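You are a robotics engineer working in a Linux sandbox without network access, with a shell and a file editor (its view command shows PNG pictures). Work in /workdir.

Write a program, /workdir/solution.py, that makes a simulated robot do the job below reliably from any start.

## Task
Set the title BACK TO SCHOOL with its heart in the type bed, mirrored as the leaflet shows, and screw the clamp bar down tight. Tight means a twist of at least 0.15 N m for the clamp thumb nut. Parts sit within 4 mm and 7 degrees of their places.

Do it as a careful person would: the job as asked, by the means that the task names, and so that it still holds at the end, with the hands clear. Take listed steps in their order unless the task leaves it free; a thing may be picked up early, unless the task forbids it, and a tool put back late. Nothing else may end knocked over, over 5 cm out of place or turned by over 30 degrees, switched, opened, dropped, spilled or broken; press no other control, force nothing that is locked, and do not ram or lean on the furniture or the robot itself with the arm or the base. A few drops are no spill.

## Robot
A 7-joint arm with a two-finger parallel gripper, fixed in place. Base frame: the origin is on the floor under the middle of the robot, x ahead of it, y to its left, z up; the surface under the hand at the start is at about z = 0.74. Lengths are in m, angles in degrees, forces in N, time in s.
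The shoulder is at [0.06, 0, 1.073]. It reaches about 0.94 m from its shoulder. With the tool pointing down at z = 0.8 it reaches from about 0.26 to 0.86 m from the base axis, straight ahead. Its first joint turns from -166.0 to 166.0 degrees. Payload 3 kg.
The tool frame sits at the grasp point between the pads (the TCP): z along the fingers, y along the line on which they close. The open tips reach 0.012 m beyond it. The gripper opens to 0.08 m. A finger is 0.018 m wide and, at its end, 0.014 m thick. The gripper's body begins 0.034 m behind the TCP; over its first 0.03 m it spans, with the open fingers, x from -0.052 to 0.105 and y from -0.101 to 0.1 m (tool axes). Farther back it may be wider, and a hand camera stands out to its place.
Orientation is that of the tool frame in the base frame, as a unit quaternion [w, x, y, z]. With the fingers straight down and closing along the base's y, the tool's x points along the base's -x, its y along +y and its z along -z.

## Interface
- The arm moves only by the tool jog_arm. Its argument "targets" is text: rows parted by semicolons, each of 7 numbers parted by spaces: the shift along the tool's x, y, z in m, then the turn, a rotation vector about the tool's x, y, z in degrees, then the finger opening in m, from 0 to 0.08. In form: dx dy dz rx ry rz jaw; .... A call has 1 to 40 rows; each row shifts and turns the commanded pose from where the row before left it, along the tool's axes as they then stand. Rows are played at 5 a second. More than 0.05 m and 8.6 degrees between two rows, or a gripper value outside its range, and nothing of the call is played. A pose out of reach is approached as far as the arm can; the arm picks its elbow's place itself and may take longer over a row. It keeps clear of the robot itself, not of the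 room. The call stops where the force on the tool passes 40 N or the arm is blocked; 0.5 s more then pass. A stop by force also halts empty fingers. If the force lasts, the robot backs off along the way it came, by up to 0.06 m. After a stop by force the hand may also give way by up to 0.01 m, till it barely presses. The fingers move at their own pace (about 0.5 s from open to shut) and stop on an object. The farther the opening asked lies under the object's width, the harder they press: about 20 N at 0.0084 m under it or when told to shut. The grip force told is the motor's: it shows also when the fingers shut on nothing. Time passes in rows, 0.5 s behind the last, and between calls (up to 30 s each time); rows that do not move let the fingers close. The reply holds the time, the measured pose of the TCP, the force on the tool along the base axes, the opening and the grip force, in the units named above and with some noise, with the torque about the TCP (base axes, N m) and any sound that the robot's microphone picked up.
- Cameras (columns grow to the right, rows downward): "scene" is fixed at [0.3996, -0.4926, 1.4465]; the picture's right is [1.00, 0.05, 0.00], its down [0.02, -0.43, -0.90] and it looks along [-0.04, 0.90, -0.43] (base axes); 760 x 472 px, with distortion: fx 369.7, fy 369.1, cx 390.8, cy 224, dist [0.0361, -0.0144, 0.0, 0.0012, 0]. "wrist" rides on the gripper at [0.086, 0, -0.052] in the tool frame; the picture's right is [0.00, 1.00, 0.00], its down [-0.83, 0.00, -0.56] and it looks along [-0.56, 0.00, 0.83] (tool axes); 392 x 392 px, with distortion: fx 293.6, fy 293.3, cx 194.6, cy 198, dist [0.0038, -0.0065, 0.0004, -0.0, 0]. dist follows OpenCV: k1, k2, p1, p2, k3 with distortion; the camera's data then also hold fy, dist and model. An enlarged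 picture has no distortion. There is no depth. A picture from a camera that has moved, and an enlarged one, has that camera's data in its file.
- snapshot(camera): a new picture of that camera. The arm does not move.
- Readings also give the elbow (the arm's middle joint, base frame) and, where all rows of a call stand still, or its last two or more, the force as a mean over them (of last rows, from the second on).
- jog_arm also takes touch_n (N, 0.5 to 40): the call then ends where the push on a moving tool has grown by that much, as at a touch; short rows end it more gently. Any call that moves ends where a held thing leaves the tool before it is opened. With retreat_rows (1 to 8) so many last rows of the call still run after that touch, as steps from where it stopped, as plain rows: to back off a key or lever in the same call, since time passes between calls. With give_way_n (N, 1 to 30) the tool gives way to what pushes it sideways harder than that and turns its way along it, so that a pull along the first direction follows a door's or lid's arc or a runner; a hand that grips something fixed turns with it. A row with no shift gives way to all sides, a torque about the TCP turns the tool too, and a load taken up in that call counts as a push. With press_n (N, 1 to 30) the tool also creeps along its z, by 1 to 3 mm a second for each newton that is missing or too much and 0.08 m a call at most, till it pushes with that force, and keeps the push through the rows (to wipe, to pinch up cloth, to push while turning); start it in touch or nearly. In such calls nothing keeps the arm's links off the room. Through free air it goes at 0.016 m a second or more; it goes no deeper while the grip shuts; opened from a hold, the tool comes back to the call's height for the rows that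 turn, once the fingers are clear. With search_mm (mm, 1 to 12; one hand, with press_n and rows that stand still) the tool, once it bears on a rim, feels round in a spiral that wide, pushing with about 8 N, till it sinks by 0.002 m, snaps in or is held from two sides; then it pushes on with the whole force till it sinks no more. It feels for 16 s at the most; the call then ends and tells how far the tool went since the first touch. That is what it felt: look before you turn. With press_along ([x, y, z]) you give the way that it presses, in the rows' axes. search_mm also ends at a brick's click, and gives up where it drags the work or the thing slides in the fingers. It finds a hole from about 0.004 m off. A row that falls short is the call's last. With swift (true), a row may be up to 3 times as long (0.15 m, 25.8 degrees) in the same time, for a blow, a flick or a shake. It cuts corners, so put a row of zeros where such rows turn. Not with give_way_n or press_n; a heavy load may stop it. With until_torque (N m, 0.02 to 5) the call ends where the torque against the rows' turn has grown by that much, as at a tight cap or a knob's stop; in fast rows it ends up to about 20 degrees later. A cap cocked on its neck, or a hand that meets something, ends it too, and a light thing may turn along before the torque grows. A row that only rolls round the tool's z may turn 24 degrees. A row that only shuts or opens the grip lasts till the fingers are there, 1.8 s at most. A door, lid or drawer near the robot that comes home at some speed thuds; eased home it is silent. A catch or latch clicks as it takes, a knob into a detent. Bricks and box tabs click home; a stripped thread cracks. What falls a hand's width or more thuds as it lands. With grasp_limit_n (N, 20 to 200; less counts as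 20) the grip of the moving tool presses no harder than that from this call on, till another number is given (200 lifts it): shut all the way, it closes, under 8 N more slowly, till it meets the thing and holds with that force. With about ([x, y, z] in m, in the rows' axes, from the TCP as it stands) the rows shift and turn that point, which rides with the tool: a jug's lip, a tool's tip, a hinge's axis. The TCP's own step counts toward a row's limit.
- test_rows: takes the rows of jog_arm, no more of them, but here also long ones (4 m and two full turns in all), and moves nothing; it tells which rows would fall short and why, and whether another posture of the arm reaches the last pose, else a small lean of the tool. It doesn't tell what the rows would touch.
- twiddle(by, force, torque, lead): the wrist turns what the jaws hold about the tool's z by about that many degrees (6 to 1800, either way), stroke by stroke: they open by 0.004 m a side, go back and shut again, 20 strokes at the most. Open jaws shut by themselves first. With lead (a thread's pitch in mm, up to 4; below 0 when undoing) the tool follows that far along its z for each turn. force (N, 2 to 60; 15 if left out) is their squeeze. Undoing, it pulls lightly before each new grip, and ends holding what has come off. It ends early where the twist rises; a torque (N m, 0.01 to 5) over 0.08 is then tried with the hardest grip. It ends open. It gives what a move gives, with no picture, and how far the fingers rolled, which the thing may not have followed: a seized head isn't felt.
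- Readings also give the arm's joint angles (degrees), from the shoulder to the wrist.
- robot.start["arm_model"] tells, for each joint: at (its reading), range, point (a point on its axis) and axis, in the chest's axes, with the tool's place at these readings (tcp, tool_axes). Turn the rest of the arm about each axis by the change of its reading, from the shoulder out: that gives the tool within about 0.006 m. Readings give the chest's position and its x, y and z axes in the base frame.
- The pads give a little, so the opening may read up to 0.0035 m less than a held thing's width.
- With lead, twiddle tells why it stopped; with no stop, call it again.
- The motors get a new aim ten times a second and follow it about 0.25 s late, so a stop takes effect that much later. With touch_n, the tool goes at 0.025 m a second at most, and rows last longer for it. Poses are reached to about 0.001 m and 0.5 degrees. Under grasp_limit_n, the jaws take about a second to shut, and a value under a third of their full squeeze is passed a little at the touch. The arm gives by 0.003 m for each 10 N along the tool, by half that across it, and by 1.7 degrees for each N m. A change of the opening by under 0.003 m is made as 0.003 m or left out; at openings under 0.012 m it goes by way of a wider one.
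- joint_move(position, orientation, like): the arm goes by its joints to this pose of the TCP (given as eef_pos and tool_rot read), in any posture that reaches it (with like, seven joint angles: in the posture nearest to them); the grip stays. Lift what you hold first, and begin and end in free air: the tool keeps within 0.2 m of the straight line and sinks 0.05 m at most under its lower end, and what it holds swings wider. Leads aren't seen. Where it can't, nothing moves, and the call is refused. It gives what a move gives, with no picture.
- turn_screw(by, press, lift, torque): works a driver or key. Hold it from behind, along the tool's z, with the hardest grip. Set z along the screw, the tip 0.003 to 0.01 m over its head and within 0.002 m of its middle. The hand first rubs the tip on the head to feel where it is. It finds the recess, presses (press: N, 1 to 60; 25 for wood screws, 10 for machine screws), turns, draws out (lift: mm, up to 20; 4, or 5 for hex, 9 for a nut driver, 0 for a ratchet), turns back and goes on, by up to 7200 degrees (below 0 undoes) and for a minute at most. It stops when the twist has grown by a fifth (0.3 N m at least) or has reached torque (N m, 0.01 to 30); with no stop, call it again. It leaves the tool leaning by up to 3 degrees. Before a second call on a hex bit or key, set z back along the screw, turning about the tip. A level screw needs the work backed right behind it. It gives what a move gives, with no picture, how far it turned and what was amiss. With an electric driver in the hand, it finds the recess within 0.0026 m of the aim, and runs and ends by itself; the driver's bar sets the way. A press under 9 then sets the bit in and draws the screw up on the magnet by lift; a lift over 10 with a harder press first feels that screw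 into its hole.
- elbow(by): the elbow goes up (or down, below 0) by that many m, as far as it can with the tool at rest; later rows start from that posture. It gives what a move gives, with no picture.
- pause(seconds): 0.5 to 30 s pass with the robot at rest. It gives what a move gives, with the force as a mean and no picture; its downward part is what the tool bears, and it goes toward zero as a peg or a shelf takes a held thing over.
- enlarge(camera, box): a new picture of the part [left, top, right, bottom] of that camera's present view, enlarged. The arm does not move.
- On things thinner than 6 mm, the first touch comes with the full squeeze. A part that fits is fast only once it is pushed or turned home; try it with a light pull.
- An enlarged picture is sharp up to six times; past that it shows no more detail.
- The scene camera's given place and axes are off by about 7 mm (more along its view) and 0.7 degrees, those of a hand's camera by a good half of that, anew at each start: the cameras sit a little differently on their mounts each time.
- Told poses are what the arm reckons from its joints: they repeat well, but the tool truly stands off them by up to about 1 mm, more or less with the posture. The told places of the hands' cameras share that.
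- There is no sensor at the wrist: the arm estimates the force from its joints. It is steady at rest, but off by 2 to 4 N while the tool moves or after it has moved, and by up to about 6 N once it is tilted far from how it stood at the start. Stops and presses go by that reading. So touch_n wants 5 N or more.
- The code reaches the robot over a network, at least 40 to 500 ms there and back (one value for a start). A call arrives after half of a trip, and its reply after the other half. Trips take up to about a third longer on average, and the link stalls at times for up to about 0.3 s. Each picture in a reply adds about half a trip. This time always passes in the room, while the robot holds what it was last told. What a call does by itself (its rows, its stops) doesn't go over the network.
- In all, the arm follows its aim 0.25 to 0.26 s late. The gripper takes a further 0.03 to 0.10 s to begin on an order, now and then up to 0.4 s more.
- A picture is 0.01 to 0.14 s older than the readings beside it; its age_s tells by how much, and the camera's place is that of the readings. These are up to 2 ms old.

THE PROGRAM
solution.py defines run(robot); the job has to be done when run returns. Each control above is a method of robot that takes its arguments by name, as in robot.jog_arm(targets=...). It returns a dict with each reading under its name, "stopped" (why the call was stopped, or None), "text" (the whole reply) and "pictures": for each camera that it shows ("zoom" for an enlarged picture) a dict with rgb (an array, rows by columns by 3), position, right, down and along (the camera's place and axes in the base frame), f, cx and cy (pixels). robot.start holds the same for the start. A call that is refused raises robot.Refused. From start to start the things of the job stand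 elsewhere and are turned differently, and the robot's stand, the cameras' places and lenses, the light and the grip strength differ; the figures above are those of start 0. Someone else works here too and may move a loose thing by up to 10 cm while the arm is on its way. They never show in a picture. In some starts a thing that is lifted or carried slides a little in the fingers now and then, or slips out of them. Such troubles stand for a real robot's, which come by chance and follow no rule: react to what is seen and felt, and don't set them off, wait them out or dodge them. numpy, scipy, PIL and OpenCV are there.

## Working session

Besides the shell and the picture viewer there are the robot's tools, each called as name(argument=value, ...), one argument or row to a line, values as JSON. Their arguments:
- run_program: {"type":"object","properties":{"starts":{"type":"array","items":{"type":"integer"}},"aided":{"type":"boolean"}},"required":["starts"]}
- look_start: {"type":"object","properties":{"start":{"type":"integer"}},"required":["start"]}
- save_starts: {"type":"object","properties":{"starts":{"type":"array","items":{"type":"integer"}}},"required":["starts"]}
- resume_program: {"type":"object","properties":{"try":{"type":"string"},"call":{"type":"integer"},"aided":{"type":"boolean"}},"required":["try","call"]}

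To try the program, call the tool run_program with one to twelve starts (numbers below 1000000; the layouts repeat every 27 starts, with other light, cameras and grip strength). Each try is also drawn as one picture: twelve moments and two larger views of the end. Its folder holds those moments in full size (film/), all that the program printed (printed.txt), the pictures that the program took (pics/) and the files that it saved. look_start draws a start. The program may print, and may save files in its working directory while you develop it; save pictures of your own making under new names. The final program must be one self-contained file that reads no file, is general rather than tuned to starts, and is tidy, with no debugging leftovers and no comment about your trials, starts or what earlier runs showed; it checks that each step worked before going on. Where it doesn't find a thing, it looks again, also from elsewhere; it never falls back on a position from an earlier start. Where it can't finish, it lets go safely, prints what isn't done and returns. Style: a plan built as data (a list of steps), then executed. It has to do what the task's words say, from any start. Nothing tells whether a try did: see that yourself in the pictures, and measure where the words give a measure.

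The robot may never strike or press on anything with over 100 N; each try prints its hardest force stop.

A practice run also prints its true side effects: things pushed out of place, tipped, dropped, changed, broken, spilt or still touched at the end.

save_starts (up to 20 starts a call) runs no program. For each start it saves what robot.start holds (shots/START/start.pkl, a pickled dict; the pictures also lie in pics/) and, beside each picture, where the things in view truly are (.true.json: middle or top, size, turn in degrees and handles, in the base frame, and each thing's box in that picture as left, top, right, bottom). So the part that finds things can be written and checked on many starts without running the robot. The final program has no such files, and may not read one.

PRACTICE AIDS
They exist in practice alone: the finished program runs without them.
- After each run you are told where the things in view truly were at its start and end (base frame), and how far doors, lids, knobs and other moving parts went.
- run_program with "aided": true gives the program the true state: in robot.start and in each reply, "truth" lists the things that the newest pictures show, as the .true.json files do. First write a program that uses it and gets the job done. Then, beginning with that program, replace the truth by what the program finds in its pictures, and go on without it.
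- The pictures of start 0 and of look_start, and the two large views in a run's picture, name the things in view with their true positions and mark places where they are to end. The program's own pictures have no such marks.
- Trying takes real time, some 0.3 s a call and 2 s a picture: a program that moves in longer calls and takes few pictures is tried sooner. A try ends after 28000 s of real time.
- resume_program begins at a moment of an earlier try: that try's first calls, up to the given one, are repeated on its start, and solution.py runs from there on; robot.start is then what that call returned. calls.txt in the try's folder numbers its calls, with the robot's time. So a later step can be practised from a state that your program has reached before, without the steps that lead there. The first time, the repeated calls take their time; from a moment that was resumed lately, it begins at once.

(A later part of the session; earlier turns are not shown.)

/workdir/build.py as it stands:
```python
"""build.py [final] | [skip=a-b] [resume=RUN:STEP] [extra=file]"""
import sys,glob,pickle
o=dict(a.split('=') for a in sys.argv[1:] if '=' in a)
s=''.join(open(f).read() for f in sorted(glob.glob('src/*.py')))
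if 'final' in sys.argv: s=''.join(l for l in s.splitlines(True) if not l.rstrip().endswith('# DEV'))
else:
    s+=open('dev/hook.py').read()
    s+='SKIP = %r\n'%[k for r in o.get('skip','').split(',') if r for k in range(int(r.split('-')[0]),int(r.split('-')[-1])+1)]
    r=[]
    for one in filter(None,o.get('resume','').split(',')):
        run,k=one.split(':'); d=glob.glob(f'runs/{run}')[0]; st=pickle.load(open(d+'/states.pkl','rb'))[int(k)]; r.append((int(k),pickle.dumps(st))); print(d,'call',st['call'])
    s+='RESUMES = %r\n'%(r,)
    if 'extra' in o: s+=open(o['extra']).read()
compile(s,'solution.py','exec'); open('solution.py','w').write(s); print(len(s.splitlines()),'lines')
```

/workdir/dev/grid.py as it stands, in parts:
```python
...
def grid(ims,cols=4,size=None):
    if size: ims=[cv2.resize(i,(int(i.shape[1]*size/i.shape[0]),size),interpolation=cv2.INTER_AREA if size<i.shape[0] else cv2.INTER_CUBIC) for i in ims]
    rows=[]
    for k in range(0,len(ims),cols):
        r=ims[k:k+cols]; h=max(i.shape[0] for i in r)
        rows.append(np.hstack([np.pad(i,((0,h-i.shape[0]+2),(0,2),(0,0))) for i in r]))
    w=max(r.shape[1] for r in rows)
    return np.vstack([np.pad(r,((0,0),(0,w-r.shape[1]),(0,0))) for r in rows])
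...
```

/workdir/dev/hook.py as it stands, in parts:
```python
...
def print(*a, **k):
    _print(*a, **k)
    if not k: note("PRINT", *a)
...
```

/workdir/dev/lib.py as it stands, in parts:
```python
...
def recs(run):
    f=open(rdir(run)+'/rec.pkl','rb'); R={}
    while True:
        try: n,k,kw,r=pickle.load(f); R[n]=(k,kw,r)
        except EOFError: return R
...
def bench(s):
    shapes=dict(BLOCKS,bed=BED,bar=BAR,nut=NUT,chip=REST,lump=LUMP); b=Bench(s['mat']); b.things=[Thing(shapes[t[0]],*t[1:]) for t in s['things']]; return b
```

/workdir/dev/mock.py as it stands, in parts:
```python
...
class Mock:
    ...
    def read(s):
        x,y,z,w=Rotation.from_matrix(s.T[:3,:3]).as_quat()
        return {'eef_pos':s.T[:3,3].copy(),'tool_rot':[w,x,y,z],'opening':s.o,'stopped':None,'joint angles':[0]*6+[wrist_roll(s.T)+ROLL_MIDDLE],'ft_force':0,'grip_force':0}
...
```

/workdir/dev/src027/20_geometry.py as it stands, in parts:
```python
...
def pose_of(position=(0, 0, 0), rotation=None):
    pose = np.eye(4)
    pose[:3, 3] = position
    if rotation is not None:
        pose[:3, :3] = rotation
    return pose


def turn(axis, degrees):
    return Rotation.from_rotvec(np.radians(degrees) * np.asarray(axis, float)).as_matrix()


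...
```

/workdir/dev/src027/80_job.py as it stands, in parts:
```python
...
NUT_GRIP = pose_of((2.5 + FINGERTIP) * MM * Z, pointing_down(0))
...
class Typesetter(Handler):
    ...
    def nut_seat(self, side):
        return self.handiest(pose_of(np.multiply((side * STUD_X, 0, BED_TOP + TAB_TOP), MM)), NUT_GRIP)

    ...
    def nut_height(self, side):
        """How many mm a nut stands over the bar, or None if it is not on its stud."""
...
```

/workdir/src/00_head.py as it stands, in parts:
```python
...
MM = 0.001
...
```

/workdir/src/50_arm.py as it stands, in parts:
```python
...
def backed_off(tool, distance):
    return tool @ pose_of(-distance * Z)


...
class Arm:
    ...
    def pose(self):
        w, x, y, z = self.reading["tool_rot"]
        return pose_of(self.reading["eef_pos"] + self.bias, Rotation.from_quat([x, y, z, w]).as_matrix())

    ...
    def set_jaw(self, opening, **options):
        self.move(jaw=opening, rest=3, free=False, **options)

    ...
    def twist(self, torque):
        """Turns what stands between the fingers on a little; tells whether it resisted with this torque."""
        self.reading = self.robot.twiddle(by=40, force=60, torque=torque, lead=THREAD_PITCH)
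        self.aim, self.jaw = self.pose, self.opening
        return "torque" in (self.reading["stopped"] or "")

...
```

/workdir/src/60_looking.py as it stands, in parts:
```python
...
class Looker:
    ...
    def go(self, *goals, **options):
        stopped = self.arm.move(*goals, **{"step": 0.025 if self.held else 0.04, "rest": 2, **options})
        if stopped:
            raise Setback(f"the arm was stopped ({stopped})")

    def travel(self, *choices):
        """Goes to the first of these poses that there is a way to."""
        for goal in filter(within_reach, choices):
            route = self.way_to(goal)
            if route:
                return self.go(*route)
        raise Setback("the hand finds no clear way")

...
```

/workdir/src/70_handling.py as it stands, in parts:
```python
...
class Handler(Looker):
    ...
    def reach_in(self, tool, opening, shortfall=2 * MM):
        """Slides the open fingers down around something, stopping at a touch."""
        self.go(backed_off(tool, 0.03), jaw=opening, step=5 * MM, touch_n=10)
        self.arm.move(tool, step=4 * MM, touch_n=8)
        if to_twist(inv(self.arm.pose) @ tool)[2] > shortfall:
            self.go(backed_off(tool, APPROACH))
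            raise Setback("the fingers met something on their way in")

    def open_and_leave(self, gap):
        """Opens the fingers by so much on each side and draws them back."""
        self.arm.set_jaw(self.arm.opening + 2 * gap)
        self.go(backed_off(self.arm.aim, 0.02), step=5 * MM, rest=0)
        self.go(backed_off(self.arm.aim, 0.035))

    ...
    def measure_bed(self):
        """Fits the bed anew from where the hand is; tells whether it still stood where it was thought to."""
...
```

run_program(
  starts=[217,219,221,223,226,228,231,233,237,238,241,242],
)

```text
start 217: the program ran to its end; ended at 1457 s after 647 calls; force stops 0; side effects: none; picture: runs/034_start217/film.png
truly, at the start (base frame, m): steel type bed middle [0.442, 0.513, 0.761], turned -45.0 degrees; letter b type block middle [0.414, 0.776, 0.758], turned 74.0 degrees; letter a type block middle [0.383, 0.363, 0.752], turned -63.0 degrees; letter c type block middle [0.484, 0.692, 0.758], turned -92.0 degrees; letter k type block middle [0.346, 0.649, 0.758], turned -111.0 degrees; heart type block middle [0.357, 0.291, 0.752], turned -61.0 degrees; letter t type block middle [0.674, 0.175, 0.749], turned 143.0 degrees; letter o type block middle [0.267, 0.714, 0.758], turned -166.0 degrees; letter s type block middle [0.63, 0.422, 0.758], turned -54.0 degrees; letter c type block middle [0.276, 0.462, 0.752], turned -166.0 degrees; letter h type block middle [0.767, 0.357, 0.758], turned -119.0 degrees; letter o type block middle [0.258, 0.602, 0.758], turned -32.0 degrees; letter o type block middle [0.653, 0.347, 0.758], turned 10.0 degrees; letter l type block middle [0.639, 0.573, 0.758], turned -3.0 degrees; black clamp bar middle [0.509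, 0.58, 0.759], turned -45.0 degrees; clamp thumb nut middle [0.538, 0.606, 0.751], turned -24.0 degrees
truly, at the end (base frame, m): steel type bed middle [0.442, 0.512, 0.761], turned -45.0 degrees; letter b type block middle [0.499, 0.485, 0.769], turned -45.0 degrees; letter a type block middle [0.486, 0.498, 0.769], turned -45.0 degrees; letter c type block middle [0.448, 0.475, 0.769], turned -45.0 degrees; letter k type block middle [0.459, 0.524, 0.769], turned -45.0 degrees; heart type block middle [0.445, 0.539, 0.769], turned -45.0 degrees; letter t type block middle [0.431, 0.553, 0.769], turned -45.0 degrees; letter o type block middle [0.408, 0.516, 0.769], turned -45.0 degrees; letter s type block middle [0.46, 0.464, 0.769], turned -45.0 degrees; letter c type block middle [0.472, 0.511, 0.769], turned -45.0 degrees; letter h type block middle [0.435, 0.489, 0.769], turned -45.0 degrees; letter o type block middle [0.417, 0.567, 0.769], turned -45.0 degrees; letter o type block middle [0.422, 0.503, 0.769], turned 135.0 degrees; letter l type block middle [0.394, 0.531, 0.769], turned -45.0 degrees; black clamp bar middle [0.443, 0.512, 0.769], turned 135.0 degrees; clamp thumb nut middle [0.516, 0.437, 0.772], turned 59.0 degrees
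The title is set and clamped.

start 219: the program ran to its end; ended at 1114 s after 623 calls; force stops 0; side effects: none; picture: runs/034_start219/film.png
truly, at the start (base frame, m): steel type bed middle [0.401, 0.417, 0.758], turned 47.0 degrees; letter b type block middle [0.488, 0.546, 0.758], turned 62.0 degrees; letter a type block middle [0.764, 0.371, 0.758], turned 140.0 degrees; letter c type block middle [0.547, 0.512, 0.758], turned -108.0 degrees; letter k type block middle [0.279, 0.577, 0.758], turned 132.0 degrees; heart type block middle [0.585, 0.243, 0.755], turned -83.0 degrees; letter t type block middle [0.74, 0.176, 0.752], turned 142.0 degrees; letter o type block middle [0.385, 0.543, 0.758], turned 80.0 degrees; letter s type block middle [0.732, 0.511, 0.758], turned -165.0 degrees; letter c type block middle [0.276, 0.464, 0.752], turned -36.0 degrees; letter h type block middle [0.776, 0.222, 0.755], turned 82.0 degrees; letter o type block middle [0.21, 0.643, 0.758], turned 95.0 degrees; letter o type block middle [0.538, 0.411, 0.758], turned -53.0 degrees; letter l type block middle [0.407, 0.622, 0.758], turned 70.0 degrees; black clamp bar middle [0.562, 0.582, 0.752], turned -33.0 degrees; clamp thumb nut middle [0.643, 0.608, 0.751], turned -131.0 degrees
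truly, at the end (base frame, m): steel type bed middle [0.401, 0.417, 0.758], turned 47.0 degrees; letter b type block middle [0.426, 0.474, 0.768], turned 47.0 degrees; letter a type block middle [0.413, 0.461, 0.767], turned 47.0 degrees; letter c type block middle [0.4, 0.447, 0.767], turned 47.0 degrees; letter k type block middle [0.388, 0.433, 0.766], turned 47.0 degrees; heart type block middle [0.374, 0.418, 0.765], turned 47.0 degrees; letter t type block middle [0.36, 0.404, 0.765], turned 47.0 degrees; letter o type block middle [0.346, 0.389, 0.764], turned 47.0 degrees; letter s type block middle [0.449, 0.436, 0.767], turned 47.0 degrees; letter c type block middle [0.437, 0.424, 0.767], turned 47.0 degrees; letter h type block middle [0.424, 0.411, 0.766], turned 47.0 degrees; letter o type block middle [0.398, 0.383, 0.765], turned 47.0 degrees; letter o type block middle [0.411, 0.397, 0.766], turned -133.0 degrees; letter l type block middle [0.384, 0.369, 0.765], turned 46.0 degrees; black clamp bar middle [0.401, 0.416, 0.767], turned -134.0 degrees; clamp thumb nut middle [0.474, 0.493, 0.773], turned -140.0 degrees
set C in the long pocket: the fingers did not shut on the C
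set T in the long pocket: the arm was stopped (stopped in row 10: the held thing left the tool; the commanded pose is now the measured one)
The title is set and clamped.

start 221: the program ran to its end; ended at 1176 s after 621 calls; force stops 0; side effects: none; picture: runs/034_start221/film.png
truly, at the start (base frame, m): steel type bed middle [0.326, 0.404, 0.758], turned -135.0 degrees; letter b type block middle [0.402, 0.771, 0.758], turned -12.0 degrees; letter a type block middle [0.434, 0.355, 0.758], turned -157.0 degrees; letter c type block middle [0.503, 0.44, 0.758], turned 137.0 degrees; letter k type block middle [0.202, 0.611, 0.758], turned -50.0 degrees; heart type block middle [0.533, 0.285, 0.758], turned -150.0 degrees; letter t type block middle [0.72, 0.208, 0.749], turned 121.0 degrees; letter o type block middle [0.332, 0.559, 0.758], turned 175.0 degrees; letter s type block middle [0.554, 0.544, 0.758], turned 150.0 degrees; letter c type block middle [0.224, 0.484, 0.752], turned 82.0 degrees; letter h type block middle [0.504, 0.12, 0.752], turned 28.0 degrees; letter o type block middle [0.123, 0.631, 0.754], turned 155.0 degrees; letter o type block middle [0.658, 0.162, 0.756], turned -105.0 degrees; letter l type block middle [0.366, 0.735, 0.758], turned 98.0 degrees; black clamp bar middle [0.482, 0.537, 0.759], turned -45.0 degrees; clamp thumb nut middle [0.541, 0.403, 0.751], turned 149.0 degrees
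truly, at the end (base frame, m): steel type bed middle [0.326, 0.403, 0.758], turned -135.0 degrees; letter b type block middle [0.298, 0.346, 0.764], turned -135.0 degrees; letter a type block middle [0.311, 0.359, 0.765], turned -135.0 degrees; letter c type block middle [0.289, 0.397, 0.765], turned -135.0 degrees; letter k type block middle [0.338, 0.386, 0.766], turned -135.0 degrees; heart type block middle [0.352, 0.4, 0.766], turned -135.0 degrees; letter t type block middle [0.366, 0.414, 0.767], turned -135.0 degrees; letter o type block middle [0.38, 0.428, 0.767], turned -135.0 degrees; letter s type block middle [0.277, 0.385, 0.765], turned -135.0 degrees; letter c type block middle [0.325, 0.373, 0.765], turned -135.0 degrees; letter h type block middle [0.302, 0.41, 0.765], turned -135.0 degrees; letter o type block middle [0.316, 0.424, 0.766], turned -135.0 degrees; letter o type block middle [0.329, 0.437, 0.767], turned 45.0 degrees; letter l type block middle [0.342, 0.451, 0.767], turned -135.0 degrees; black clamp bar middle [0.325, 0.404, 0.767], turned 45.0 degrees; clamp thumb nut middle [0.4, 0.479, 0.773], turned -91.0 degrees
set C in the long pocket: the arm was stopped (stopped in row 4: the held thing left the tool; the commanded pose is now the measured one)
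set H in the short pocket: the arm was stopped (stopped in row 5: the held thing left the tool; the commanded pose is now the measured one)
The title is set and clamped.

start 223: the program ran to its end; ended at 1477 s after 723 calls; force stops 0; side effects: none; picture: runs/034_start223/film.png
truly, at the start (base frame, m): steel type bed middle [0.477, 0.477, 0.761], turned -45.0 degrees; letter b type block middle [0.554, 0.602, 0.758], turned -176.0 degrees; letter a type block middle [0.684, 0.217, 0.758], turned -50.0 degrees; letter c type block middle [0.65, 0.534, 0.758], turned 58.0 degrees; letter k type block middle [0.329, 0.595, 0.758], turned -7.0 degrees; heart type block middle [0.718, 0.278, 0.758], turned -12.0 degrees; letter t type block middle [0.556, 0.304, 0.758], turned -48.0 degrees; letter o type block middle [0.24, 0.584, 0.754], turned -103.0 degrees; letter s type block middle [0.677, 0.565, 0.758], turned 97.0 degrees; letter c type block middle [0.209, 0.646, 0.758], turned -1.0 degrees; letter h type block middle [0.801, 0.225, 0.75], turned 159.0 degrees; letter o type block middle [0.229, 0.459, 0.752], turned 159.0 degrees; letter o type block middle [0.752, 0.329, 0.758], turned -31.0 degrees; letter l type block middle [0.533, 0.709, 0.758], turned 146.0 degrees; black clamp bar middle [0.544, 0.544, 0.759], turned -45.0 degrees; clamp thumb nut middle [0.436, 0.709, 0.751], turned 73.0 degrees
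truly, at the end (base frame, m): steel type bed middle [0.477, 0.476, 0.761], turned -45.0 degrees; letter b type block middle [0.534, 0.449, 0.769], turned -45.0 degrees; letter a type block middle [0.521, 0.462, 0.769], turned -45.0 degrees; letter c type block middle [0.508, 0.475, 0.769], turned -45.0 degrees; letter k type block middle [0.494, 0.488, 0.769], turned -45.0 degrees; heart type block middle [0.48, 0.503, 0.769], turned -45.0 degrees; letter t type block middle [0.466, 0.517, 0.769], turned -45.0 degrees; letter o type block middle [0.457, 0.467, 0.769], turned 135.0 degrees; letter s type block middle [0.495, 0.428, 0.769], turned -45.0 degrees; letter c type block middle [0.484, 0.44, 0.769], turned -45.0 degrees; letter h type block middle [0.47, 0.453, 0.769], turned -45.0 degrees; letter o type block middle [0.451, 0.532, 0.769], turned 135.0 degrees; letter o type block middle [0.443, 0.48, 0.769], turned -45.0 degrees; letter l type block middle [0.429, 0.494, 0.769], turned -46.0 degrees; black clamp bar middle [0.477, 0.476, 0.769], turned -45.0 degrees; clamp thumb nut middle [0.402, 0.551, 0.772], turned 4.0 degrees
set A in the long pocket: the arm was stopped (stopped in row 8: the held thing left the tool; the commanded pose is now the measured one)
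set A in the long pocket: the fingers did not shut on the A
lay the clamp bar on: the arm was stopped (stopped in row 6: the held thing left the tool; the commanded pose is now the measured one)
The title is set and clamped.

start 226: the program ran to its end; ended at 1359 s after 600 calls; force stops 0; side effects: none; picture: runs/034_start226/film.png
truly, at the start (base frame, m): steel type bed middle [0.505, 0.304, 0.759], turned 82.0 degrees; letter b type block middle [0.633, 0.532, 0.758], turned -71.0 degrees; letter a type block middle [0.744, 0.056, 0.752], turned 111.0 degrees; letter c type block middle [0.641, 0.468, 0.758], turned -29.0 degrees; letter k type block middle [0.342, 0.53, 0.758], turned -59.0 degrees; heart type block middle [0.417, 0.165, 0.752], turned 44.0 degrees; letter t type block middle [0.605, 0.026, 0.752], turned -49.0 degrees; letter o type block middle [0.405, 0.443, 0.758], turned -131.0 degrees; letter s type block middle [0.704, 0.402, 0.758], turned 57.0 degrees; letter c type block middle [0.281, 0.502, 0.758], turned -160.0 degrees; letter h type block middle [0.765, 0.264, 0.758], turned -167.0 degrees; letter o type block middle [0.314, 0.634, 0.758], turned -45.0 degrees; letter o type block middle [0.625, 0.134, 0.755], turned -77.0 degrees; letter l type block middle [0.398, 0.627, 0.758], turned -59.0 degrees; black clamp bar middle [0.544, 0.474, 0.759], turned -45.0 degrees; clamp thumb nut middle [0.469, 0.654, 0.751], turned 105.0 degrees
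truly, at the end (base frame, m): steel type bed middle [0.505, 0.304, 0.759], turned 83.0 degrees; letter b type block middle [0.491, 0.365, 0.768], turned 83.0 degrees; letter a type block middle [0.488, 0.347, 0.768], turned 83.0 degrees; letter c type block middle [0.486, 0.328, 0.767], turned 83.0 degrees; letter k type block middle [0.484, 0.31, 0.767], turned 83.0 degrees; heart type block middle [0.481, 0.29, 0.766], turned 83.0 degrees; letter t type block middle [0.479, 0.27, 0.766], turned 83.0 degrees; letter o type block middle [0.476, 0.25, 0.766], turned -97.0 degrees; letter s type block middle [0.531, 0.347, 0.768], turned 83.0 degrees; letter c type block middle [0.529, 0.331, 0.768], turned 83.0 degrees; letter h type block middle [0.526, 0.312, 0.768], turned 83.0 degrees; letter o type block middle [0.521, 0.274, 0.767], turned -98.0 degrees; letter o type block middle [0.524, 0.293, 0.767], turned -97.0 degrees; letter l type block middle [0.519, 0.254, 0.767], turned 83.0 degrees; black clamp bar middle [0.504, 0.303, 0.768], turned 83.0 degrees; clamp thumb nut middle [0.491, 0.198, 0.769], turned 36.0 degrees
set A in the long pocket: the fingers met something on their way in
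The title is set and clamped.

start 228: the program ran to its end; ended at 1200 s after 566 calls; force stops 0; side effects: none; picture: runs/034_start228/film.png
truly, at the start (base frame, m): steel type bed middle [0.503, -0.08, 0.759], turned -1.0 degrees; letter b type block middle [0.753, 0.096, 0.758], turned -82.0 degrees; letter a type block middle [0.498, -0.495, 0.752], turned -80.0 degrees; letter c type block middle [0.709, -0.219, 0.758], turned 151.0 degrees; letter k type block middle [0.554, 0.06, 0.758], turned -73.0 degrees; heart type block middle [0.415, -0.356, 0.752], turned 70.0 degrees; letter t type block middle [0.4, -0.177, 0.752], turned -159.0 degrees; letter o type block middle [0.486, 0.191, 0.755], turned 56.0 degrees; letter s type block middle [0.78, -0.115, 0.758], turned 0.0 degrees; letter c type block middle [0.486, 0.15, 0.755], turned 92.0 degrees; letter h type block middle [0.607, -0.473, 0.758], turned -146.0 degrees; letter o type block middle [0.605, 0.058, 0.758], turned -29.0 degrees; letter o type block middle [0.587, -0.159, 0.758], turned 162.0 degrees; letter l type block middle [0.744, -0.123, 0.758], turned -77.0 degrees; black clamp bar middle [0.67, -0.1, 0.759], turned -90.0 degrees; clamp thumb nut middle [0.674, 0.069, 0.751], turned 90.0 degrees
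truly, at the end (base frame, m): steel type bed middle [0.502, -0.08, 0.759], turned -1.0 degrees; letter b type block middle [0.562, -0.06, 0.768], turned -1.0 degrees; letter a type block middle [0.543, -0.059, 0.767], turned -1.0 degrees; letter c type block middle [0.532, -0.101, 0.767], turned -1.0 degrees; letter k type block middle [0.506, -0.058, 0.767], turned -1.0 degrees; heart type block middle [0.485, -0.058, 0.766], turned -1.0 degrees; letter t type block middle [0.465, -0.058, 0.766], turned -1.0 degrees; letter o type block middle [0.475, -0.1, 0.766], turned -1.0 degrees; letter s type block middle [0.548, -0.101, 0.768], turned -1.0 degrees; letter c type block middle [0.524, -0.059, 0.767], turned -1.0 degrees; letter h type block middle [0.513, -0.101, 0.767], turned -1.0 degrees; letter o type block middle [0.494, -0.1, 0.766], turned -1.0 degrees; letter o type block middle [0.445, -0.057, 0.766], turned -1.0 degrees; letter l type block middle [0.455, -0.1, 0.766], turned -2.0 degrees; black clamp bar middle [0.502, -0.08, 0.767], turned 179.0 degrees; clamp thumb nut middle [0.608, -0.082, 0.773], turned -30.0 degrees
start the left nut: the arm was stopped (stopped in row 4: the held thing left the tool; the commanded pose is now the measured one)
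The title is set and clamped.

start 231: the program ran to its end; ended at 1120 s after 631 calls; force stops 0; side effects: none; picture: runs/034_start231/film.png
truly, at the start (base frame, m): steel type bed middle [0.499, 0.414, 0.759], turned 46.0 degrees; letter b type block middle [0.61, 0.646, 0.758], turned 106.0 degrees; letter a type block middle [0.714, 0.284, 0.758], turned -173.0 degrees; letter c type block middle [0.507, 0.596, 0.758], turned 15.0 degrees; letter k type block middle [0.431, 0.601, 0.758], turned -117.0 degrees; heart type block middle [0.591, 0.254, 0.752], turned 93.0 degrees; letter t type block middle [0.534, 0.278, 0.752], turned -35.0 degrees; letter o type block middle [0.4, 0.568, 0.758], turned 114.0 degrees; letter s type block middle [0.736, 0.479, 0.758], turned 121.0 degrees; letter c type block middle [0.371, 0.497, 0.752], turned 170.0 degrees; letter h type block middle [0.75, 0.412, 0.758], turned -80.0 degrees; letter o type block middle [0.436, 0.525, 0.758], turned -87.0 degrees; letter o type block middle [0.882, 0.263, 0.752], turned 15.0 degrees; letter l type block middle [0.402, 0.71, 0.758], turned -51.0 degrees; black clamp bar middle [0.58, 0.58, 0.759], turned -45.0 degrees; clamp thumb nut middle [0.429, 0.668, 0.751], turned 29.0 degrees
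truly, at the end (base frame, m): steel type bed middle [0.498, 0.413, 0.759], turned 44.0 degrees; letter b type block middle [0.526, 0.47, 0.768], turned 44.0 degrees; letter a type block middle [0.512, 0.457, 0.768], turned 44.0 degrees; letter c type block middle [0.535, 0.42, 0.767], turned 44.0 degrees; letter k type block middle [0.485, 0.431, 0.767], turned 44.0 degrees; heart type block middle [0.471, 0.416, 0.766], turned 44.0 degrees; letter t type block middle [0.457, 0.402, 0.765], turned 44.0 degrees; letter o type block middle [0.508, 0.393, 0.766], turned 44.0 degrees; letter s type block middle [0.546, 0.431, 0.768], turned 44.0 degrees; letter c type block middle [0.499, 0.444, 0.767], turned 44.0 degrees; letter h type block middle [0.521, 0.406, 0.767], turned 44.0 degrees; letter o type block middle [0.442, 0.388, 0.765], turned -135.0 degrees; letter o type block middle [0.494, 0.38, 0.766], turned -136.0 degrees; letter l type block middle [0.48, 0.366, 0.765], turned 45.0 degrees; black clamp bar middle [0.497, 0.413, 0.767], turned 44.0 degrees; clamp thumb nut middle [0.422, 0.339, 0.767], turned -14.0 degrees
set O in the short pocket: the arm was stopped (stopped in row 7: the force on the tool changed by as much as was asked; the commanded pose now lies on the row's line, as far along as the tool got)
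set O in the short pocket: the fingers met something on their way in
set O in the short pocket: the arm was stopped (stopped in row 7: the force on the tool changed by as much as was asked; the commanded pose now lies on the row's line, as far along as the tool got)
set O in the short pocket: the arm was stopped (stopped in row 8: the force on the tool changed by as much as was asked; the commanded pose now lies on the row's line, as far along as the tool got)
The title is set and clamped.

start 233: the program ran to its end; ended at 1345 s after 599 calls; force stops 0; side effects: none; picture: runs/034_start233/film.png
truly, at the start (base frame, m): steel type bed middle [0.575, -0.05, 0.761], turned -90.0 degrees; letter b type block middle [0.689, 0.118, 0.758], turned -25.0 degrees; letter a type block middle [0.641, -0.456, 0.75], turned -79.0 degrees; letter c type block middle [0.653, -0.242, 0.758], turned -173.0 degrees; letter k type block middle [0.596, 0.228, 0.758], turned -105.0 degrees; heart type block middle [0.506, -0.268, 0.758], turned -84.0 degrees; letter t type block middle [0.483, -0.402, 0.754], turned 30.0 degrees; letter o type block middle [0.51, 0.267, 0.758], turned -29.0 degrees; letter s type block middle [0.775, -0.197, 0.758], turned 104.0 degrees; letter c type block middle [0.62, 0.187, 0.758], turned 121.0 degrees; letter h type block middle [0.56, -0.212, 0.758], turned 82.0 degrees; letter o type block middle [0.457, 0.082, 0.752], turned -60.0 degrees; letter o type block middle [0.434, -0.153, 0.752], turned -4.0 degrees; letter l type block middle [0.63, 0.142, 0.758], turned 67.0 degrees; black clamp bar middle [0.689, -0.084, 0.756], turned 104.0 degrees; clamp thumb nut middle [0.774, 0.036, 0.751], turned 144.0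 degrees
truly, at the end (base frame, m): steel type bed middle [0.574, -0.05, 0.761], turned -90.0 degrees; letter b type block middle [0.596, -0.11, 0.769], turned -90.0 degrees; letter a type block middle [0.595, -0.092, 0.769], turned -90.0 degrees; letter c type block middle [0.595, -0.073, 0.769], turned -90.0 degrees; letter k type block middle [0.595, -0.054, 0.769], turned -90.0 degrees; heart type block middle [0.595, -0.034, 0.769], turned -90.0 degrees; letter t type block middle [0.595, -0.014, 0.769], turned -90.0 degrees; letter o type block middle [0.553, -0.024, 0.769], turned -90.0 degrees; letter s type block middle [0.554, -0.098, 0.769], turned -90.0 degrees; letter c type block middle [0.553, -0.081, 0.769], turned -90.0 degrees; letter h type block middle [0.553, -0.062, 0.769], turned -90.0 degrees; letter o type block middle [0.553, -0.043, 0.769], turned -90.0 degrees; letter o type block middle [0.595, 0.007, 0.769], turned -89.0 degrees; letter l type block middle [0.553, -0.005, 0.769], turned -90.0 degrees; black clamp bar middle [0.573, -0.051, 0.769], turned -89.0 degrees; clamp thumb nut middle [0.573, 0.056, 0.772], turned -151.0 degrees
set K in the long pocket: the fingers did not shut on the K
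The title is set and clamped.

start 237: the program ran to its end; ended at 1063 s after 528 calls; force stops 0; side effects: none; picture: runs/034_start237/film.png
truly, at the start (base frame, m): steel type bed middle [0.341, 0.43, 0.759], turned -39.0 degrees; letter b type block middle [0.459, 0.499, 0.758], turned 25.0 degrees; letter a type block middle [0.473, 0.115, 0.752], turned -127.0 degrees; letter c type block middle [0.578, 0.508, 0.758], turned -140.0 degrees; letter k type block middle [0.25, 0.581, 0.758], turned 117.0 degrees; heart type block middle [0.532, 0.228, 0.755], turned 171.0 degrees; letter t type block middle [0.689, 0.25, 0.758], turned -176.0 degrees; letter o type block middle [0.169, 0.495, 0.752], turned -63.0 degrees; letter s type block middle [0.558, 0.588, 0.758], turned -37.0 degrees; letter c type block middle [0.198, 0.444, 0.752], turned 137.0 degrees; letter h type block middle [0.519, 0.406, 0.758], turned -151.0 degrees; letter o type block middle [0.267, 0.669, 0.758], turned 158.0 degrees; letter o type block middle [0.627, 0.285, 0.758], turned -78.0 degrees; letter l type block middle [0.42, 0.658, 0.758], turned 141.0 degrees; black clamp bar middle [0.624, 0.407, 0.752], turned 134.0 degrees; clamp thumb nut middle [0.617, 0.471, 0.751], turned -8.0 degrees
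truly, at the end (base frame, m): steel type bed middle [0.339, 0.43, 0.759], turned -40.0 degrees; letter b type block middle [0.398, 0.407, 0.769], turned -40.0 degrees; letter a type block middle [0.383, 0.419, 0.769], turned -40.0 degrees; letter c type block middle [0.349, 0.394, 0.765], turned -40.0 degrees; letter k type block middle [0.355, 0.443, 0.769], turned -40.0 degrees; heart type block middle [0.339, 0.456, 0.768], turned -40.0 degrees; letter t type block middle [0.323, 0.469, 0.768], turned -40.0 degrees; letter o type block middle [0.307, 0.482, 0.768], turned -40.0 degrees; letter s type block middle [0.362, 0.383, 0.765], turned -40.0 degrees; letter c type block middle [0.369, 0.431, 0.769], turned -40.0 degrees; letter h type block middle [0.335, 0.406, 0.765], turned -40.0 degrees; letter o type block middle [0.32, 0.418, 0.765], turned 140.0 degrees; letter o type block middle [0.305, 0.431, 0.765], turned -40.0 degrees; letter l type block middle [0.29, 0.443, 0.765], turned -40.0 degrees; black clamp bar middle [0.339, 0.429, 0.767], turned 140.0 degrees; clamp thumb nut middle [0.42, 0.361, 0.771], turned -169.0 degrees
The title is set and clamped.

start 238: the program ran to its end; ended at 1332 s after 618 calls; force stops 0; side effects: none; picture: runs/034_start238/film.png
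truly, at the start (base frame, m): steel type bed middle [0.625, -0.1, 0.761], turned -90.0 degrees; letter b type block middle [0.824, 0.054, 0.758], turned 8.0 degrees; letter a type block middle [0.605, -0.315, 0.758], turned 123.0 degrees; letter c type block middle [0.689, -0.264, 0.758], turned -117.0 degrees; letter k type block middle [0.487, -0.005, 0.752], turned -71.0 degrees; heart type block middle [0.506, -0.148, 0.752], turned 134.0 degrees; letter t type block middle [0.576, -0.411, 0.758], turned -153.0 degrees; letter o type block middle [0.442, 0.088, 0.752], turned -164.0 degrees; letter s type block middle [0.717, -0.307, 0.758], turned 3.0 degrees; letter c type block middle [0.604, 0.158, 0.758], turned -47.0 degrees; letter h type block middle [0.529, -0.268, 0.75], turned -171.0 degrees; letter o type block middle [0.507, 0.151, 0.752], turned -31.0 degrees; letter o type block middle [0.637, -0.535, 0.752], turned -152.0 degrees; letter l type block middle [0.81, -0.103, 0.758], turned -116.0 degrees; black clamp bar middle [0.753, -0.106, 0.752], turned -82.0 degrees; clamp thumb nut middle [0.727, 0.056, 0.751], turned -171.0 degrees
truly, at the end (base frame, m): steel type bed middle [0.624, -0.101, 0.761], turned -90.0 degrees; letter b type block middle [0.645, -0.16, 0.769], turned -90.0 degrees; letter a type block middle [0.645, -0.142, 0.769], turned -90.0 degrees; letter c type block middle [0.645, -0.123, 0.769], turned -90.0 degrees; letter k type block middle [0.645, -0.104, 0.769], turned -90.0 degrees; heart type block middle [0.645, -0.084, 0.769], turned -90.0 degrees; letter t type block middle [0.645, -0.063, 0.769], turned -90.0 degrees; letter o type block middle [0.645, -0.043, 0.769], turned -89.0 degrees; letter s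 type block middle [0.603, -0.147, 0.769], turned -90.0 degrees; letter c type block middle [0.603, -0.131, 0.769], turned -90.0 degrees; letter h type block middle [0.603, -0.112, 0.769], turned -90.0 degrees; letter o type block middle [0.603, -0.093, 0.769], turned -90.0 degrees; letter o type block middle [0.603, -0.073, 0.769], turned 90.0 degrees; letter l type block middle [0.603, -0.055, 0.769], turned -91.0 degrees; black clamp bar middle [0.625, -0.101, 0.769], turned -90.0 degrees; clamp thumb nut middle [0.624, 0.005, 0.772], turned 128.0 degrees
lay the clamp bar on: the fingers did not shut on the bar
The title is set and clamped.

start 241: the program ran to its end; ended at 1186 s after 533 calls; force stops 0; side effects: none; picture: runs/034_start241/film.png
truly, at the start (base frame, m): steel type bed middle [0.301, -0.513, 0.761], turned -135.0 degrees; letter b type block middle [0.457, -0.421, 0.758], turned -135.0 degrees; letter a type block middle [0.133, -0.534, 0.752], turned 4.0 degrees; letter c type block middle [0.168, -0.699, 0.758], turned 150.0 degrees; letter k type block middle [0.368, -0.172, 0.752], turned -86.0 degrees; heart type block middle [0.127, -0.786, 0.758], turned 70.0 degrees; letter t type block middle [0.205, -0.42, 0.752], turned 166.0 degrees; letter o type block middle [0.253, -0.346, 0.752], turned 78.0 degrees; letter s type block middle [0.281, -0.75, 0.758], turned -23.0 degrees; letter c type block middle [0.363, -0.258, 0.752], turned 135.0 degrees; letter h type block middle [0.031, -0.765, 0.758], turned 116.0 degrees; letter o type block middle [0.438, -0.292, 0.758], turned -21.0 degrees; letter o type block middle [0.139, -0.663, 0.758], turned 137.0 degrees; letter l type block middle [0.323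, -0.682, 0.758], turned -1.0 degrees; black clamp bar middle [0.368, -0.58, 0.759], turned -135.0 degrees; clamp thumb nut middle [0.431, -0.596, 0.751], turned -101.0 degrees
truly, at the end (base frame, m): steel type bed middle [0.299, -0.512, 0.761], turned -135.0 degrees; letter b type block middle [0.272, -0.57, 0.769], turned -135.0 degrees; letter a type block middle [0.285, -0.557, 0.769], turned -135.0 degrees; letter c type block middle [0.299, -0.543, 0.769], turned -135.0 degrees; letter k type block middle [0.312, -0.53, 0.769], turned -135.0 degrees; heart type block middle [0.326, -0.515, 0.769], turned -135.0 degrees; letter t type block middle [0.34, -0.501, 0.769], turned -135.0 degrees; letter o type block middle [0.354, -0.487, 0.769], turned -135.0 degrees; letter s type block middle [0.251, -0.531, 0.769], turned -135.0 degrees; letter c type block middle [0.263, -0.52, 0.769], turned -135.0 degrees; letter h type block middle [0.276, -0.506, 0.769], turned -135.0 degrees; letter o type block middle [0.303, -0.479, 0.769], turned -135.0 degrees; letter o type block middle [0.29, -0.492, 0.769], turned 45.0 degrees; letter l type block middle [0.316, -0.465, 0.769], turned -136.0 degrees; black clamp bar middle [0.299, -0.512, 0.769], turned -135.0 degrees; clamp thumb nut middle [0.224, -0.588, 0.772], turned -38.0 degrees
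The title is set and clamped.

start 242: the program ran to its end; ended at 1372 s after 587 calls; force stops 0; side effects: none; picture: runs/034_start242/film.png
truly, at the start (base frame, m): steel type bed middle [0.442, 0.513, 0.761], turned -45.0 degrees; letter b type block middle [0.473, 0.687, 0.758], turned -25.0 degrees; letter a type block middle [0.458, 0.331, 0.752], turned 100.0 degrees; letter c type block middle [0.588, 0.48, 0.758], turned -160.0 degrees; letter k type block middle [0.282, 0.538, 0.75], turned -115.0 degrees; heart type block middle [0.363, 0.39, 0.752], turned -36.0 degrees; letter t type block middle [0.697, 0.436, 0.758], turned -49.0 degrees; letter o type block middle [0.177, 0.449, 0.752], turned -83.0 degrees; letter s type block middle [0.631, 0.387, 0.758], turned -45.0 degrees; letter c type block middle [0.25, 0.586, 0.756], turned -34.0 degrees; letter h type block middle [0.724, 0.235, 0.752], turned -28.0 degrees; letter o type block middle [0.276, 0.643, 0.758], turned -114.0 degrees; letter o type block middle [0.644, 0.198, 0.757], turned -33.0 degrees; black clamp bar middle [0.672, 0.528, 0.752], turned -47.0 degrees; clamp thumb nut middle [0.613, 0.534, 0.751], turned -110.0 degrees; clamp thumb nut middle [0.528, 0.611, 0.751], turned 86.0 degrees
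truly, at the end (base frame, m): steel type bed middle [0.442, 0.512, 0.761], turned -45.0 degrees; letter b type block middle [0.499, 0.485, 0.769], turned -45.0 degrees; letter a type block middle [0.486, 0.498, 0.769], turned -45.0 degrees; letter c type block middle [0.472, 0.511, 0.769], turned -45.0 degrees; letter k type block middle [0.459, 0.524, 0.769], turned -45.0 degrees; heart type block middle [0.445, 0.539, 0.769], turned -45.0 degrees; letter t type block middle [0.43, 0.553, 0.769], turned -45.0 degrees; letter o type block middle [0.422, 0.502, 0.769], turned 135.0 degrees; letter s type block middle [0.461, 0.464, 0.769], turned -45.0 degrees; letter c type block middle [0.449, 0.475, 0.769], turned -45.0 degrees; letter h type block middle [0.435, 0.489, 0.769], turned -45.0 degrees; letter o type block middle [0.416, 0.567, 0.769], turned -45.0 degrees; letter o type block middle [0.408, 0.516, 0.769], turned 135.0 degrees; letter l type block middle [0.394, 0.529, 0.769], turned -45.0 degrees; black clamp bar middle [0.442, 0.512, 0.769], turned -45.0 degrees; clamp thumb nut middle [0.366, 0.586, 0.772], turned -141.0 degrees
The title is set and clamped.
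```

```bash
cd /workdir && cp solution.py dev/final034.py && cp -r src dev/src034; python3 - <<'E'
exec(open('dev/lib.py').read())
for run in ('027_start189','027_start197','027_start206'):
    R=recs(run)
    for k,(n,kw,r) in R.items():
        if n=='twiddle': print(run,k,kw,'|',r['stopped'],'|',{a:b for a,b in r.items() if a not in('text','truth','stopped','chest axes','chest position','elbow','joint angles','eef_pos','tool_rot','clock')})
E
ls runs/034_start217/pics | tail -8; cat dev/grid.py
```

```text
027_start189 525 {'by': 40, 'force': 60, 'torque': 0.16, 'lead': 1.0} | the twist at the wrist rose to the torque asked for | {'ft_force': [-0.9, 1.8, 0.8], 'mean force': [-0.94, 1.71, 0.78], 'ft_torque': [-0.14, -0.07, 0.02], 'opening': 0.0335, 'grip_force': 0.0, 'fingers rolled': 2.0, 'strokes': 2}
027_start189 531 {'by': 40, 'force': 60, 'torque': 0.16, 'lead': 1.0} | the twist at the wrist rose to the torque asked for | {'ft_force': [-0.5, 0.8, 1.0], 'mean force': [-0.42, 0.81, 1.22], 'ft_torque': [0.09, 0.0, 0.07], 'opening': 0.0335, 'grip_force': 0.0, 'fingers rolled': 2.0, 'strokes': 2}
027_start189 587 {'by': 40, 'force': 60, 'torque': 0.16, 'lead': 1.0} | the twist at the wrist rose to the torque asked for | {'ft_force': [0.0, 1.1, 0.2], 'mean force': [-0.07, 1.19, 0.3], 'ft_torque': [-0.18, 0.12, 0.02], 'opening': 0.0335, 'grip_force': 0.1, 'fingers rolled': 2.0, 'strokes': 2}
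027_start189 593 {'by': 40, 'force': 60, 'torque': 0.16, 'lead': 1.0} | the twist at the wrist rose to the torque asked for | {'ft_force': [-0.1, 0.6, 1.0], 'mean force': [-0.06, 0.58, 0.81], 'ft_torque': [0.05, -0.06, -0.07], 'opening': 0.0335, 'grip_force': 0.0, 'fingers rolled': 2.0, 'strokes': 2}
027_start197 463 {'by': 40, 'force': 60, 'torque': 0.16, 'lead': 1.0} | the twist at the wrist rose to the torque asked for | {'ft_force': [-1.1, -1.0, 1.1], 'mean force': [-1.14, -1.11, 1.07], 'ft_torque': [-0.09, -0.15, 0.02], 'opening': 0.0338, 'grip_force': 0.1, 'fingers rolled': 17.0, 'strokes': 2}
027_start197 469 {'by': 40, 'force': 60, 'torque': 0.16, 'lead': 1.0} | the twist at the wrist rose to the torque asked for | {'ft_force': [0.3, 0.0, 1.9], 'mean force': [0.47, -0.03, 1.9], 'ft_torque': [-0.06, 0.18, 0.1], 'opening': 0.0338, 'grip_force': 0.0, 'fingers rolled': 15.0, 'strokes': 2}
027_start197 550 {'by': 40, 'force': 60, 'torque': 0.16, 'lead': 1.0} | the twist at the wrist rose to the torque asked for | {'ft_force': [-0.2, -0.2, 0.7], 'mean force': [-0.27, 0.02, 0.55], 'ft_torque': [-0.1, -0.18, -0.21], 'opening': 0.0338, 'grip_force': 0.0, 'fingers rolled': 2.0, 'strokes': 2}
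027_start197 556 {'by': 40, 'force': 60, 'torque': 0.16, 'lead': 1.0} | the twist at the wrist rose to the torque asked for | {'ft_force': [0.7, 0.4, 0.0], 'mean force': [0.69, 0.41, 0.03], 'ft_torque': [-0.23, 0.0, -0.02], 'opening': 0.0338, 'grip_force': 0.1, 'fingers rolled': 18.0, 'strokes': 2}
027_start206 486 {'by': 40, 'force': 60, 'torque': 0.16, 'lead': 1.0} | the twist at the wrist rose to the torque asked for | {'ft_force': [-2.5, 1.1, -1.7], 'mean force': [-2.47, 1.08, -1.68], 'ft_torque': [0.03, -0.25, -0.04], 'opening': 0.0338, 'grip_force': 0.0, 'fingers rolled': 2.0, 'strokes': 2}
027_start206 492 {'by': 40, 'force': 60, 'torque': 0.16, 'lead': 1.0} | the twist at the wrist rose to the torque asked for | {'ft_force': [-1.9, -0.4, 0.3], 'mean force': [-1.9, -0.33, 0.29], 'ft_torque': [0.15, -0.21, -0.02], 'opening': 0.0338, 'grip_force': 0.0, 'fingers rolled': 2.0, 'strokes': 2}
027_start206 551 {'by': 40, 'force': 60, 'torque': 0.16, 'lead': 1.0} | the twist at the wrist rose to the torque asked for | {'ft_force': [-1.7, 0.8, 1.1], 'mean force': [-1.69, 0.77, 1.13], 'ft_torque': [0.0, -0.11, 0.03], 'opening': 0.0338, 'grip_force': 0.1, 'fingers rolled': 22.0, 'strokes': 2}
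027_start206 557 {'by': 40, 'force': 60, 'torque': 0.16, 'lead': 1.0} | the twist at the wrist rose to the torque asked for | {'ft_force': [-1.9, 1.9, 3.5], 'mean force': [-1.95, 1.89, 3.52], 'ft_torque': [-0.05, -0.11, -0.05], 'opening': 0.0338, 'grip_force': 0.0, 'fingers rolled': 22.0, 'strokes': 2}
703_zoom.json
703_zoom.png
704_zoom.json
704_zoom.png
705_zoom.json
705_zoom.png
706_zoom.json
706_zoom.png
import sys,cv2,numpy as np,glob
def grid(ims,cols=4,size=None):
    if size: ims=[cv2.resize(i,(int(i.shape[1]*size/i.shape[0]),size),interpolation=cv2.INTER_AREA if size<i.shape[0] else cv2.INTER_CUBIC) for i in ims]
    rows=[]
    for k in range(0,len(ims),cols):
        r=ims[k:k+cols]; h=max(i.shape[0] for i in r)
        rows.append(np.hstack([np.pad(i,((0,h-i.shape[0]+2),(0,2),(0,0))) for i in r]))
    w=max(r.shape[1] for r in rows)
    return np.vstack([np.pad(r,((0,0),(0,w-r.shape[1]),(0,0))) for r in rows])
if __name__=='__main__':
    d,cols,size=sys.argv[1],int(sys.argv[2]),int(sys.argv[3])
    d=glob.glob(f'runs/{d}*')[0]
    fs=[glob.glob(f'{d}/pics/{int(n):03d}_*.png')[-1] for n in sys.argv[4:]] or sorted(glob.glob(f'{d}/pics/*.png'))[2:]
    ims=[]
    for f in fs:
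        i=cv2.imread(f); cv2.putText(i,f.split('/')[-1].split('_')[0],(3,14),0,.5,(0,255,255),1); ims.append(i)
    cv2.imwrite('v/a.png',grid(ims,cols,size or None))
```

```bash
cd /workdir && cat > dev/endpics.py <<'E'
import sys,glob,cv2,numpy as np
sys.path.insert(0,'dev'); from grid import grid
ims=[]
for d in sorted(glob.glob(f'runs/{sys.argv[1]}*')):
    fs=sorted(glob.glob(d+'/pics/*_zoom.png'),key=lambda f:int(f.split('/')[-1].split('_')[0]))
    g=lambda f,s:cv2.resize((255*(cv2.imread(f)/255.)**.7).astype('u1'),(s,s),interpolation=cv2.INTER_AREA)
    a=g(fs[-7],320); cv2.putText(a,d[-3:],(3,16),0,.6,(0,255,255),2)
    ims.append(np.hstack([a,np.vstack([g(fs[-2],160),g(fs[-1],160)])]))
cv2.imwrite('v/end.png',grid(ims,3))
E
python3 dev/endpics.py 034
```

```text
(no output)
```

View /workdir/v/end.png

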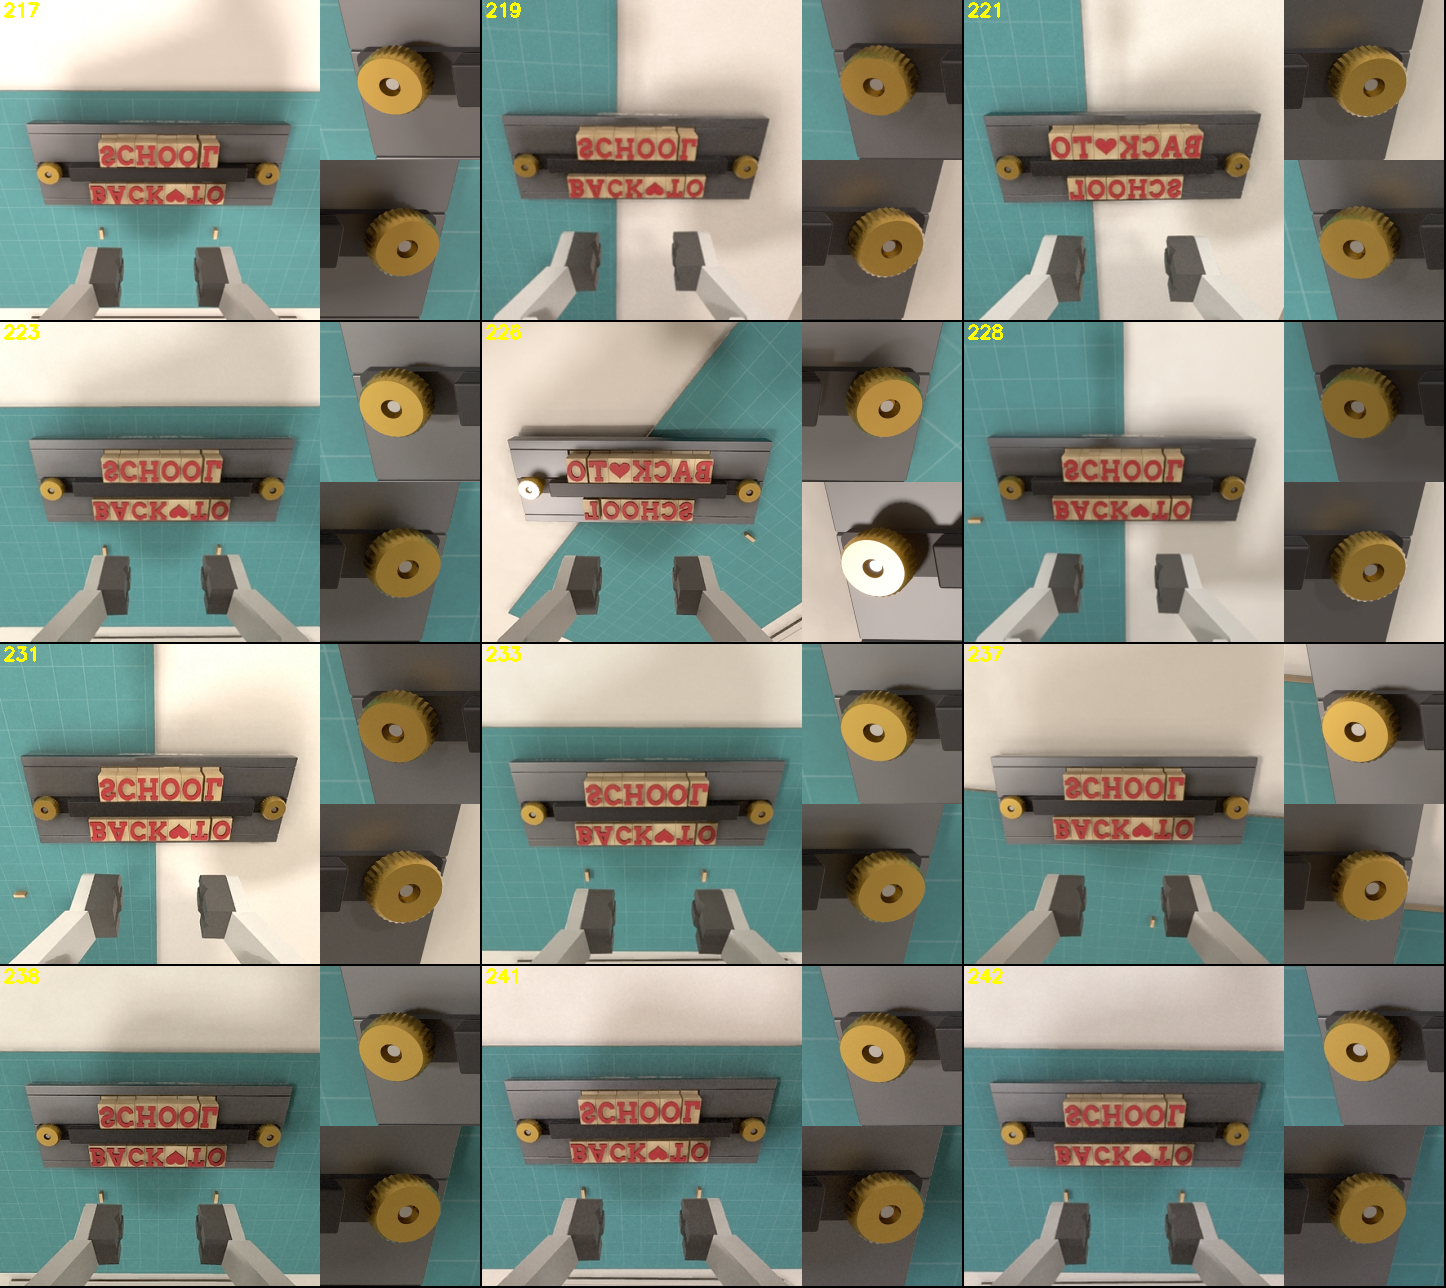

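```bash
cd /workdir && cat > dev/x_recheck.py <<'E'
_step=dev_step
def dev_step(job,number,step):
    r=_step(job,number,step)
    if step is None and ('nut',-1) in job.set:
        a=job.arm
        def yaws(): return [(t['centre'],t['yaw']) for t in a.reading.get('truth',[]) if 'nut' in t['name'] and norm(np.array(t['centre'])-a.pose[:3,3])<.08]
        for side in (1,-1):
            bed,grip=job.bench.bed,job.nut_seat(side)@NUT_GRIP
            job.travel(backed_off(bed.pose@grip,.055)); job.measure_bed(); h=job.nut_height(side); job.robot.snapshot(camera='wrist')
            middle=bed.pose@grip; middle[:2,3]=job.set['nut',side].pose[:2,3]
            job.reach_in(middle,.032); out=[side,round(h,2),yaws()]
            for tq in (.15,.2,.25):
                job.go(middle@pose_of(rotation=turn(Z,-15)),free=False)
                ok=a.twist(tq); out+=[(tq,ok,a.reading['fingers rolled'],[y for _,y in yaws()])]
            a.set_jaw(0); out+=[a.reading['grip_force']]; job.open_and_leave(4*MM); print('recheck',*out)
    return r
E
python3 build.py extra=dev/x_recheck.py
```

```text
2170 lines
```

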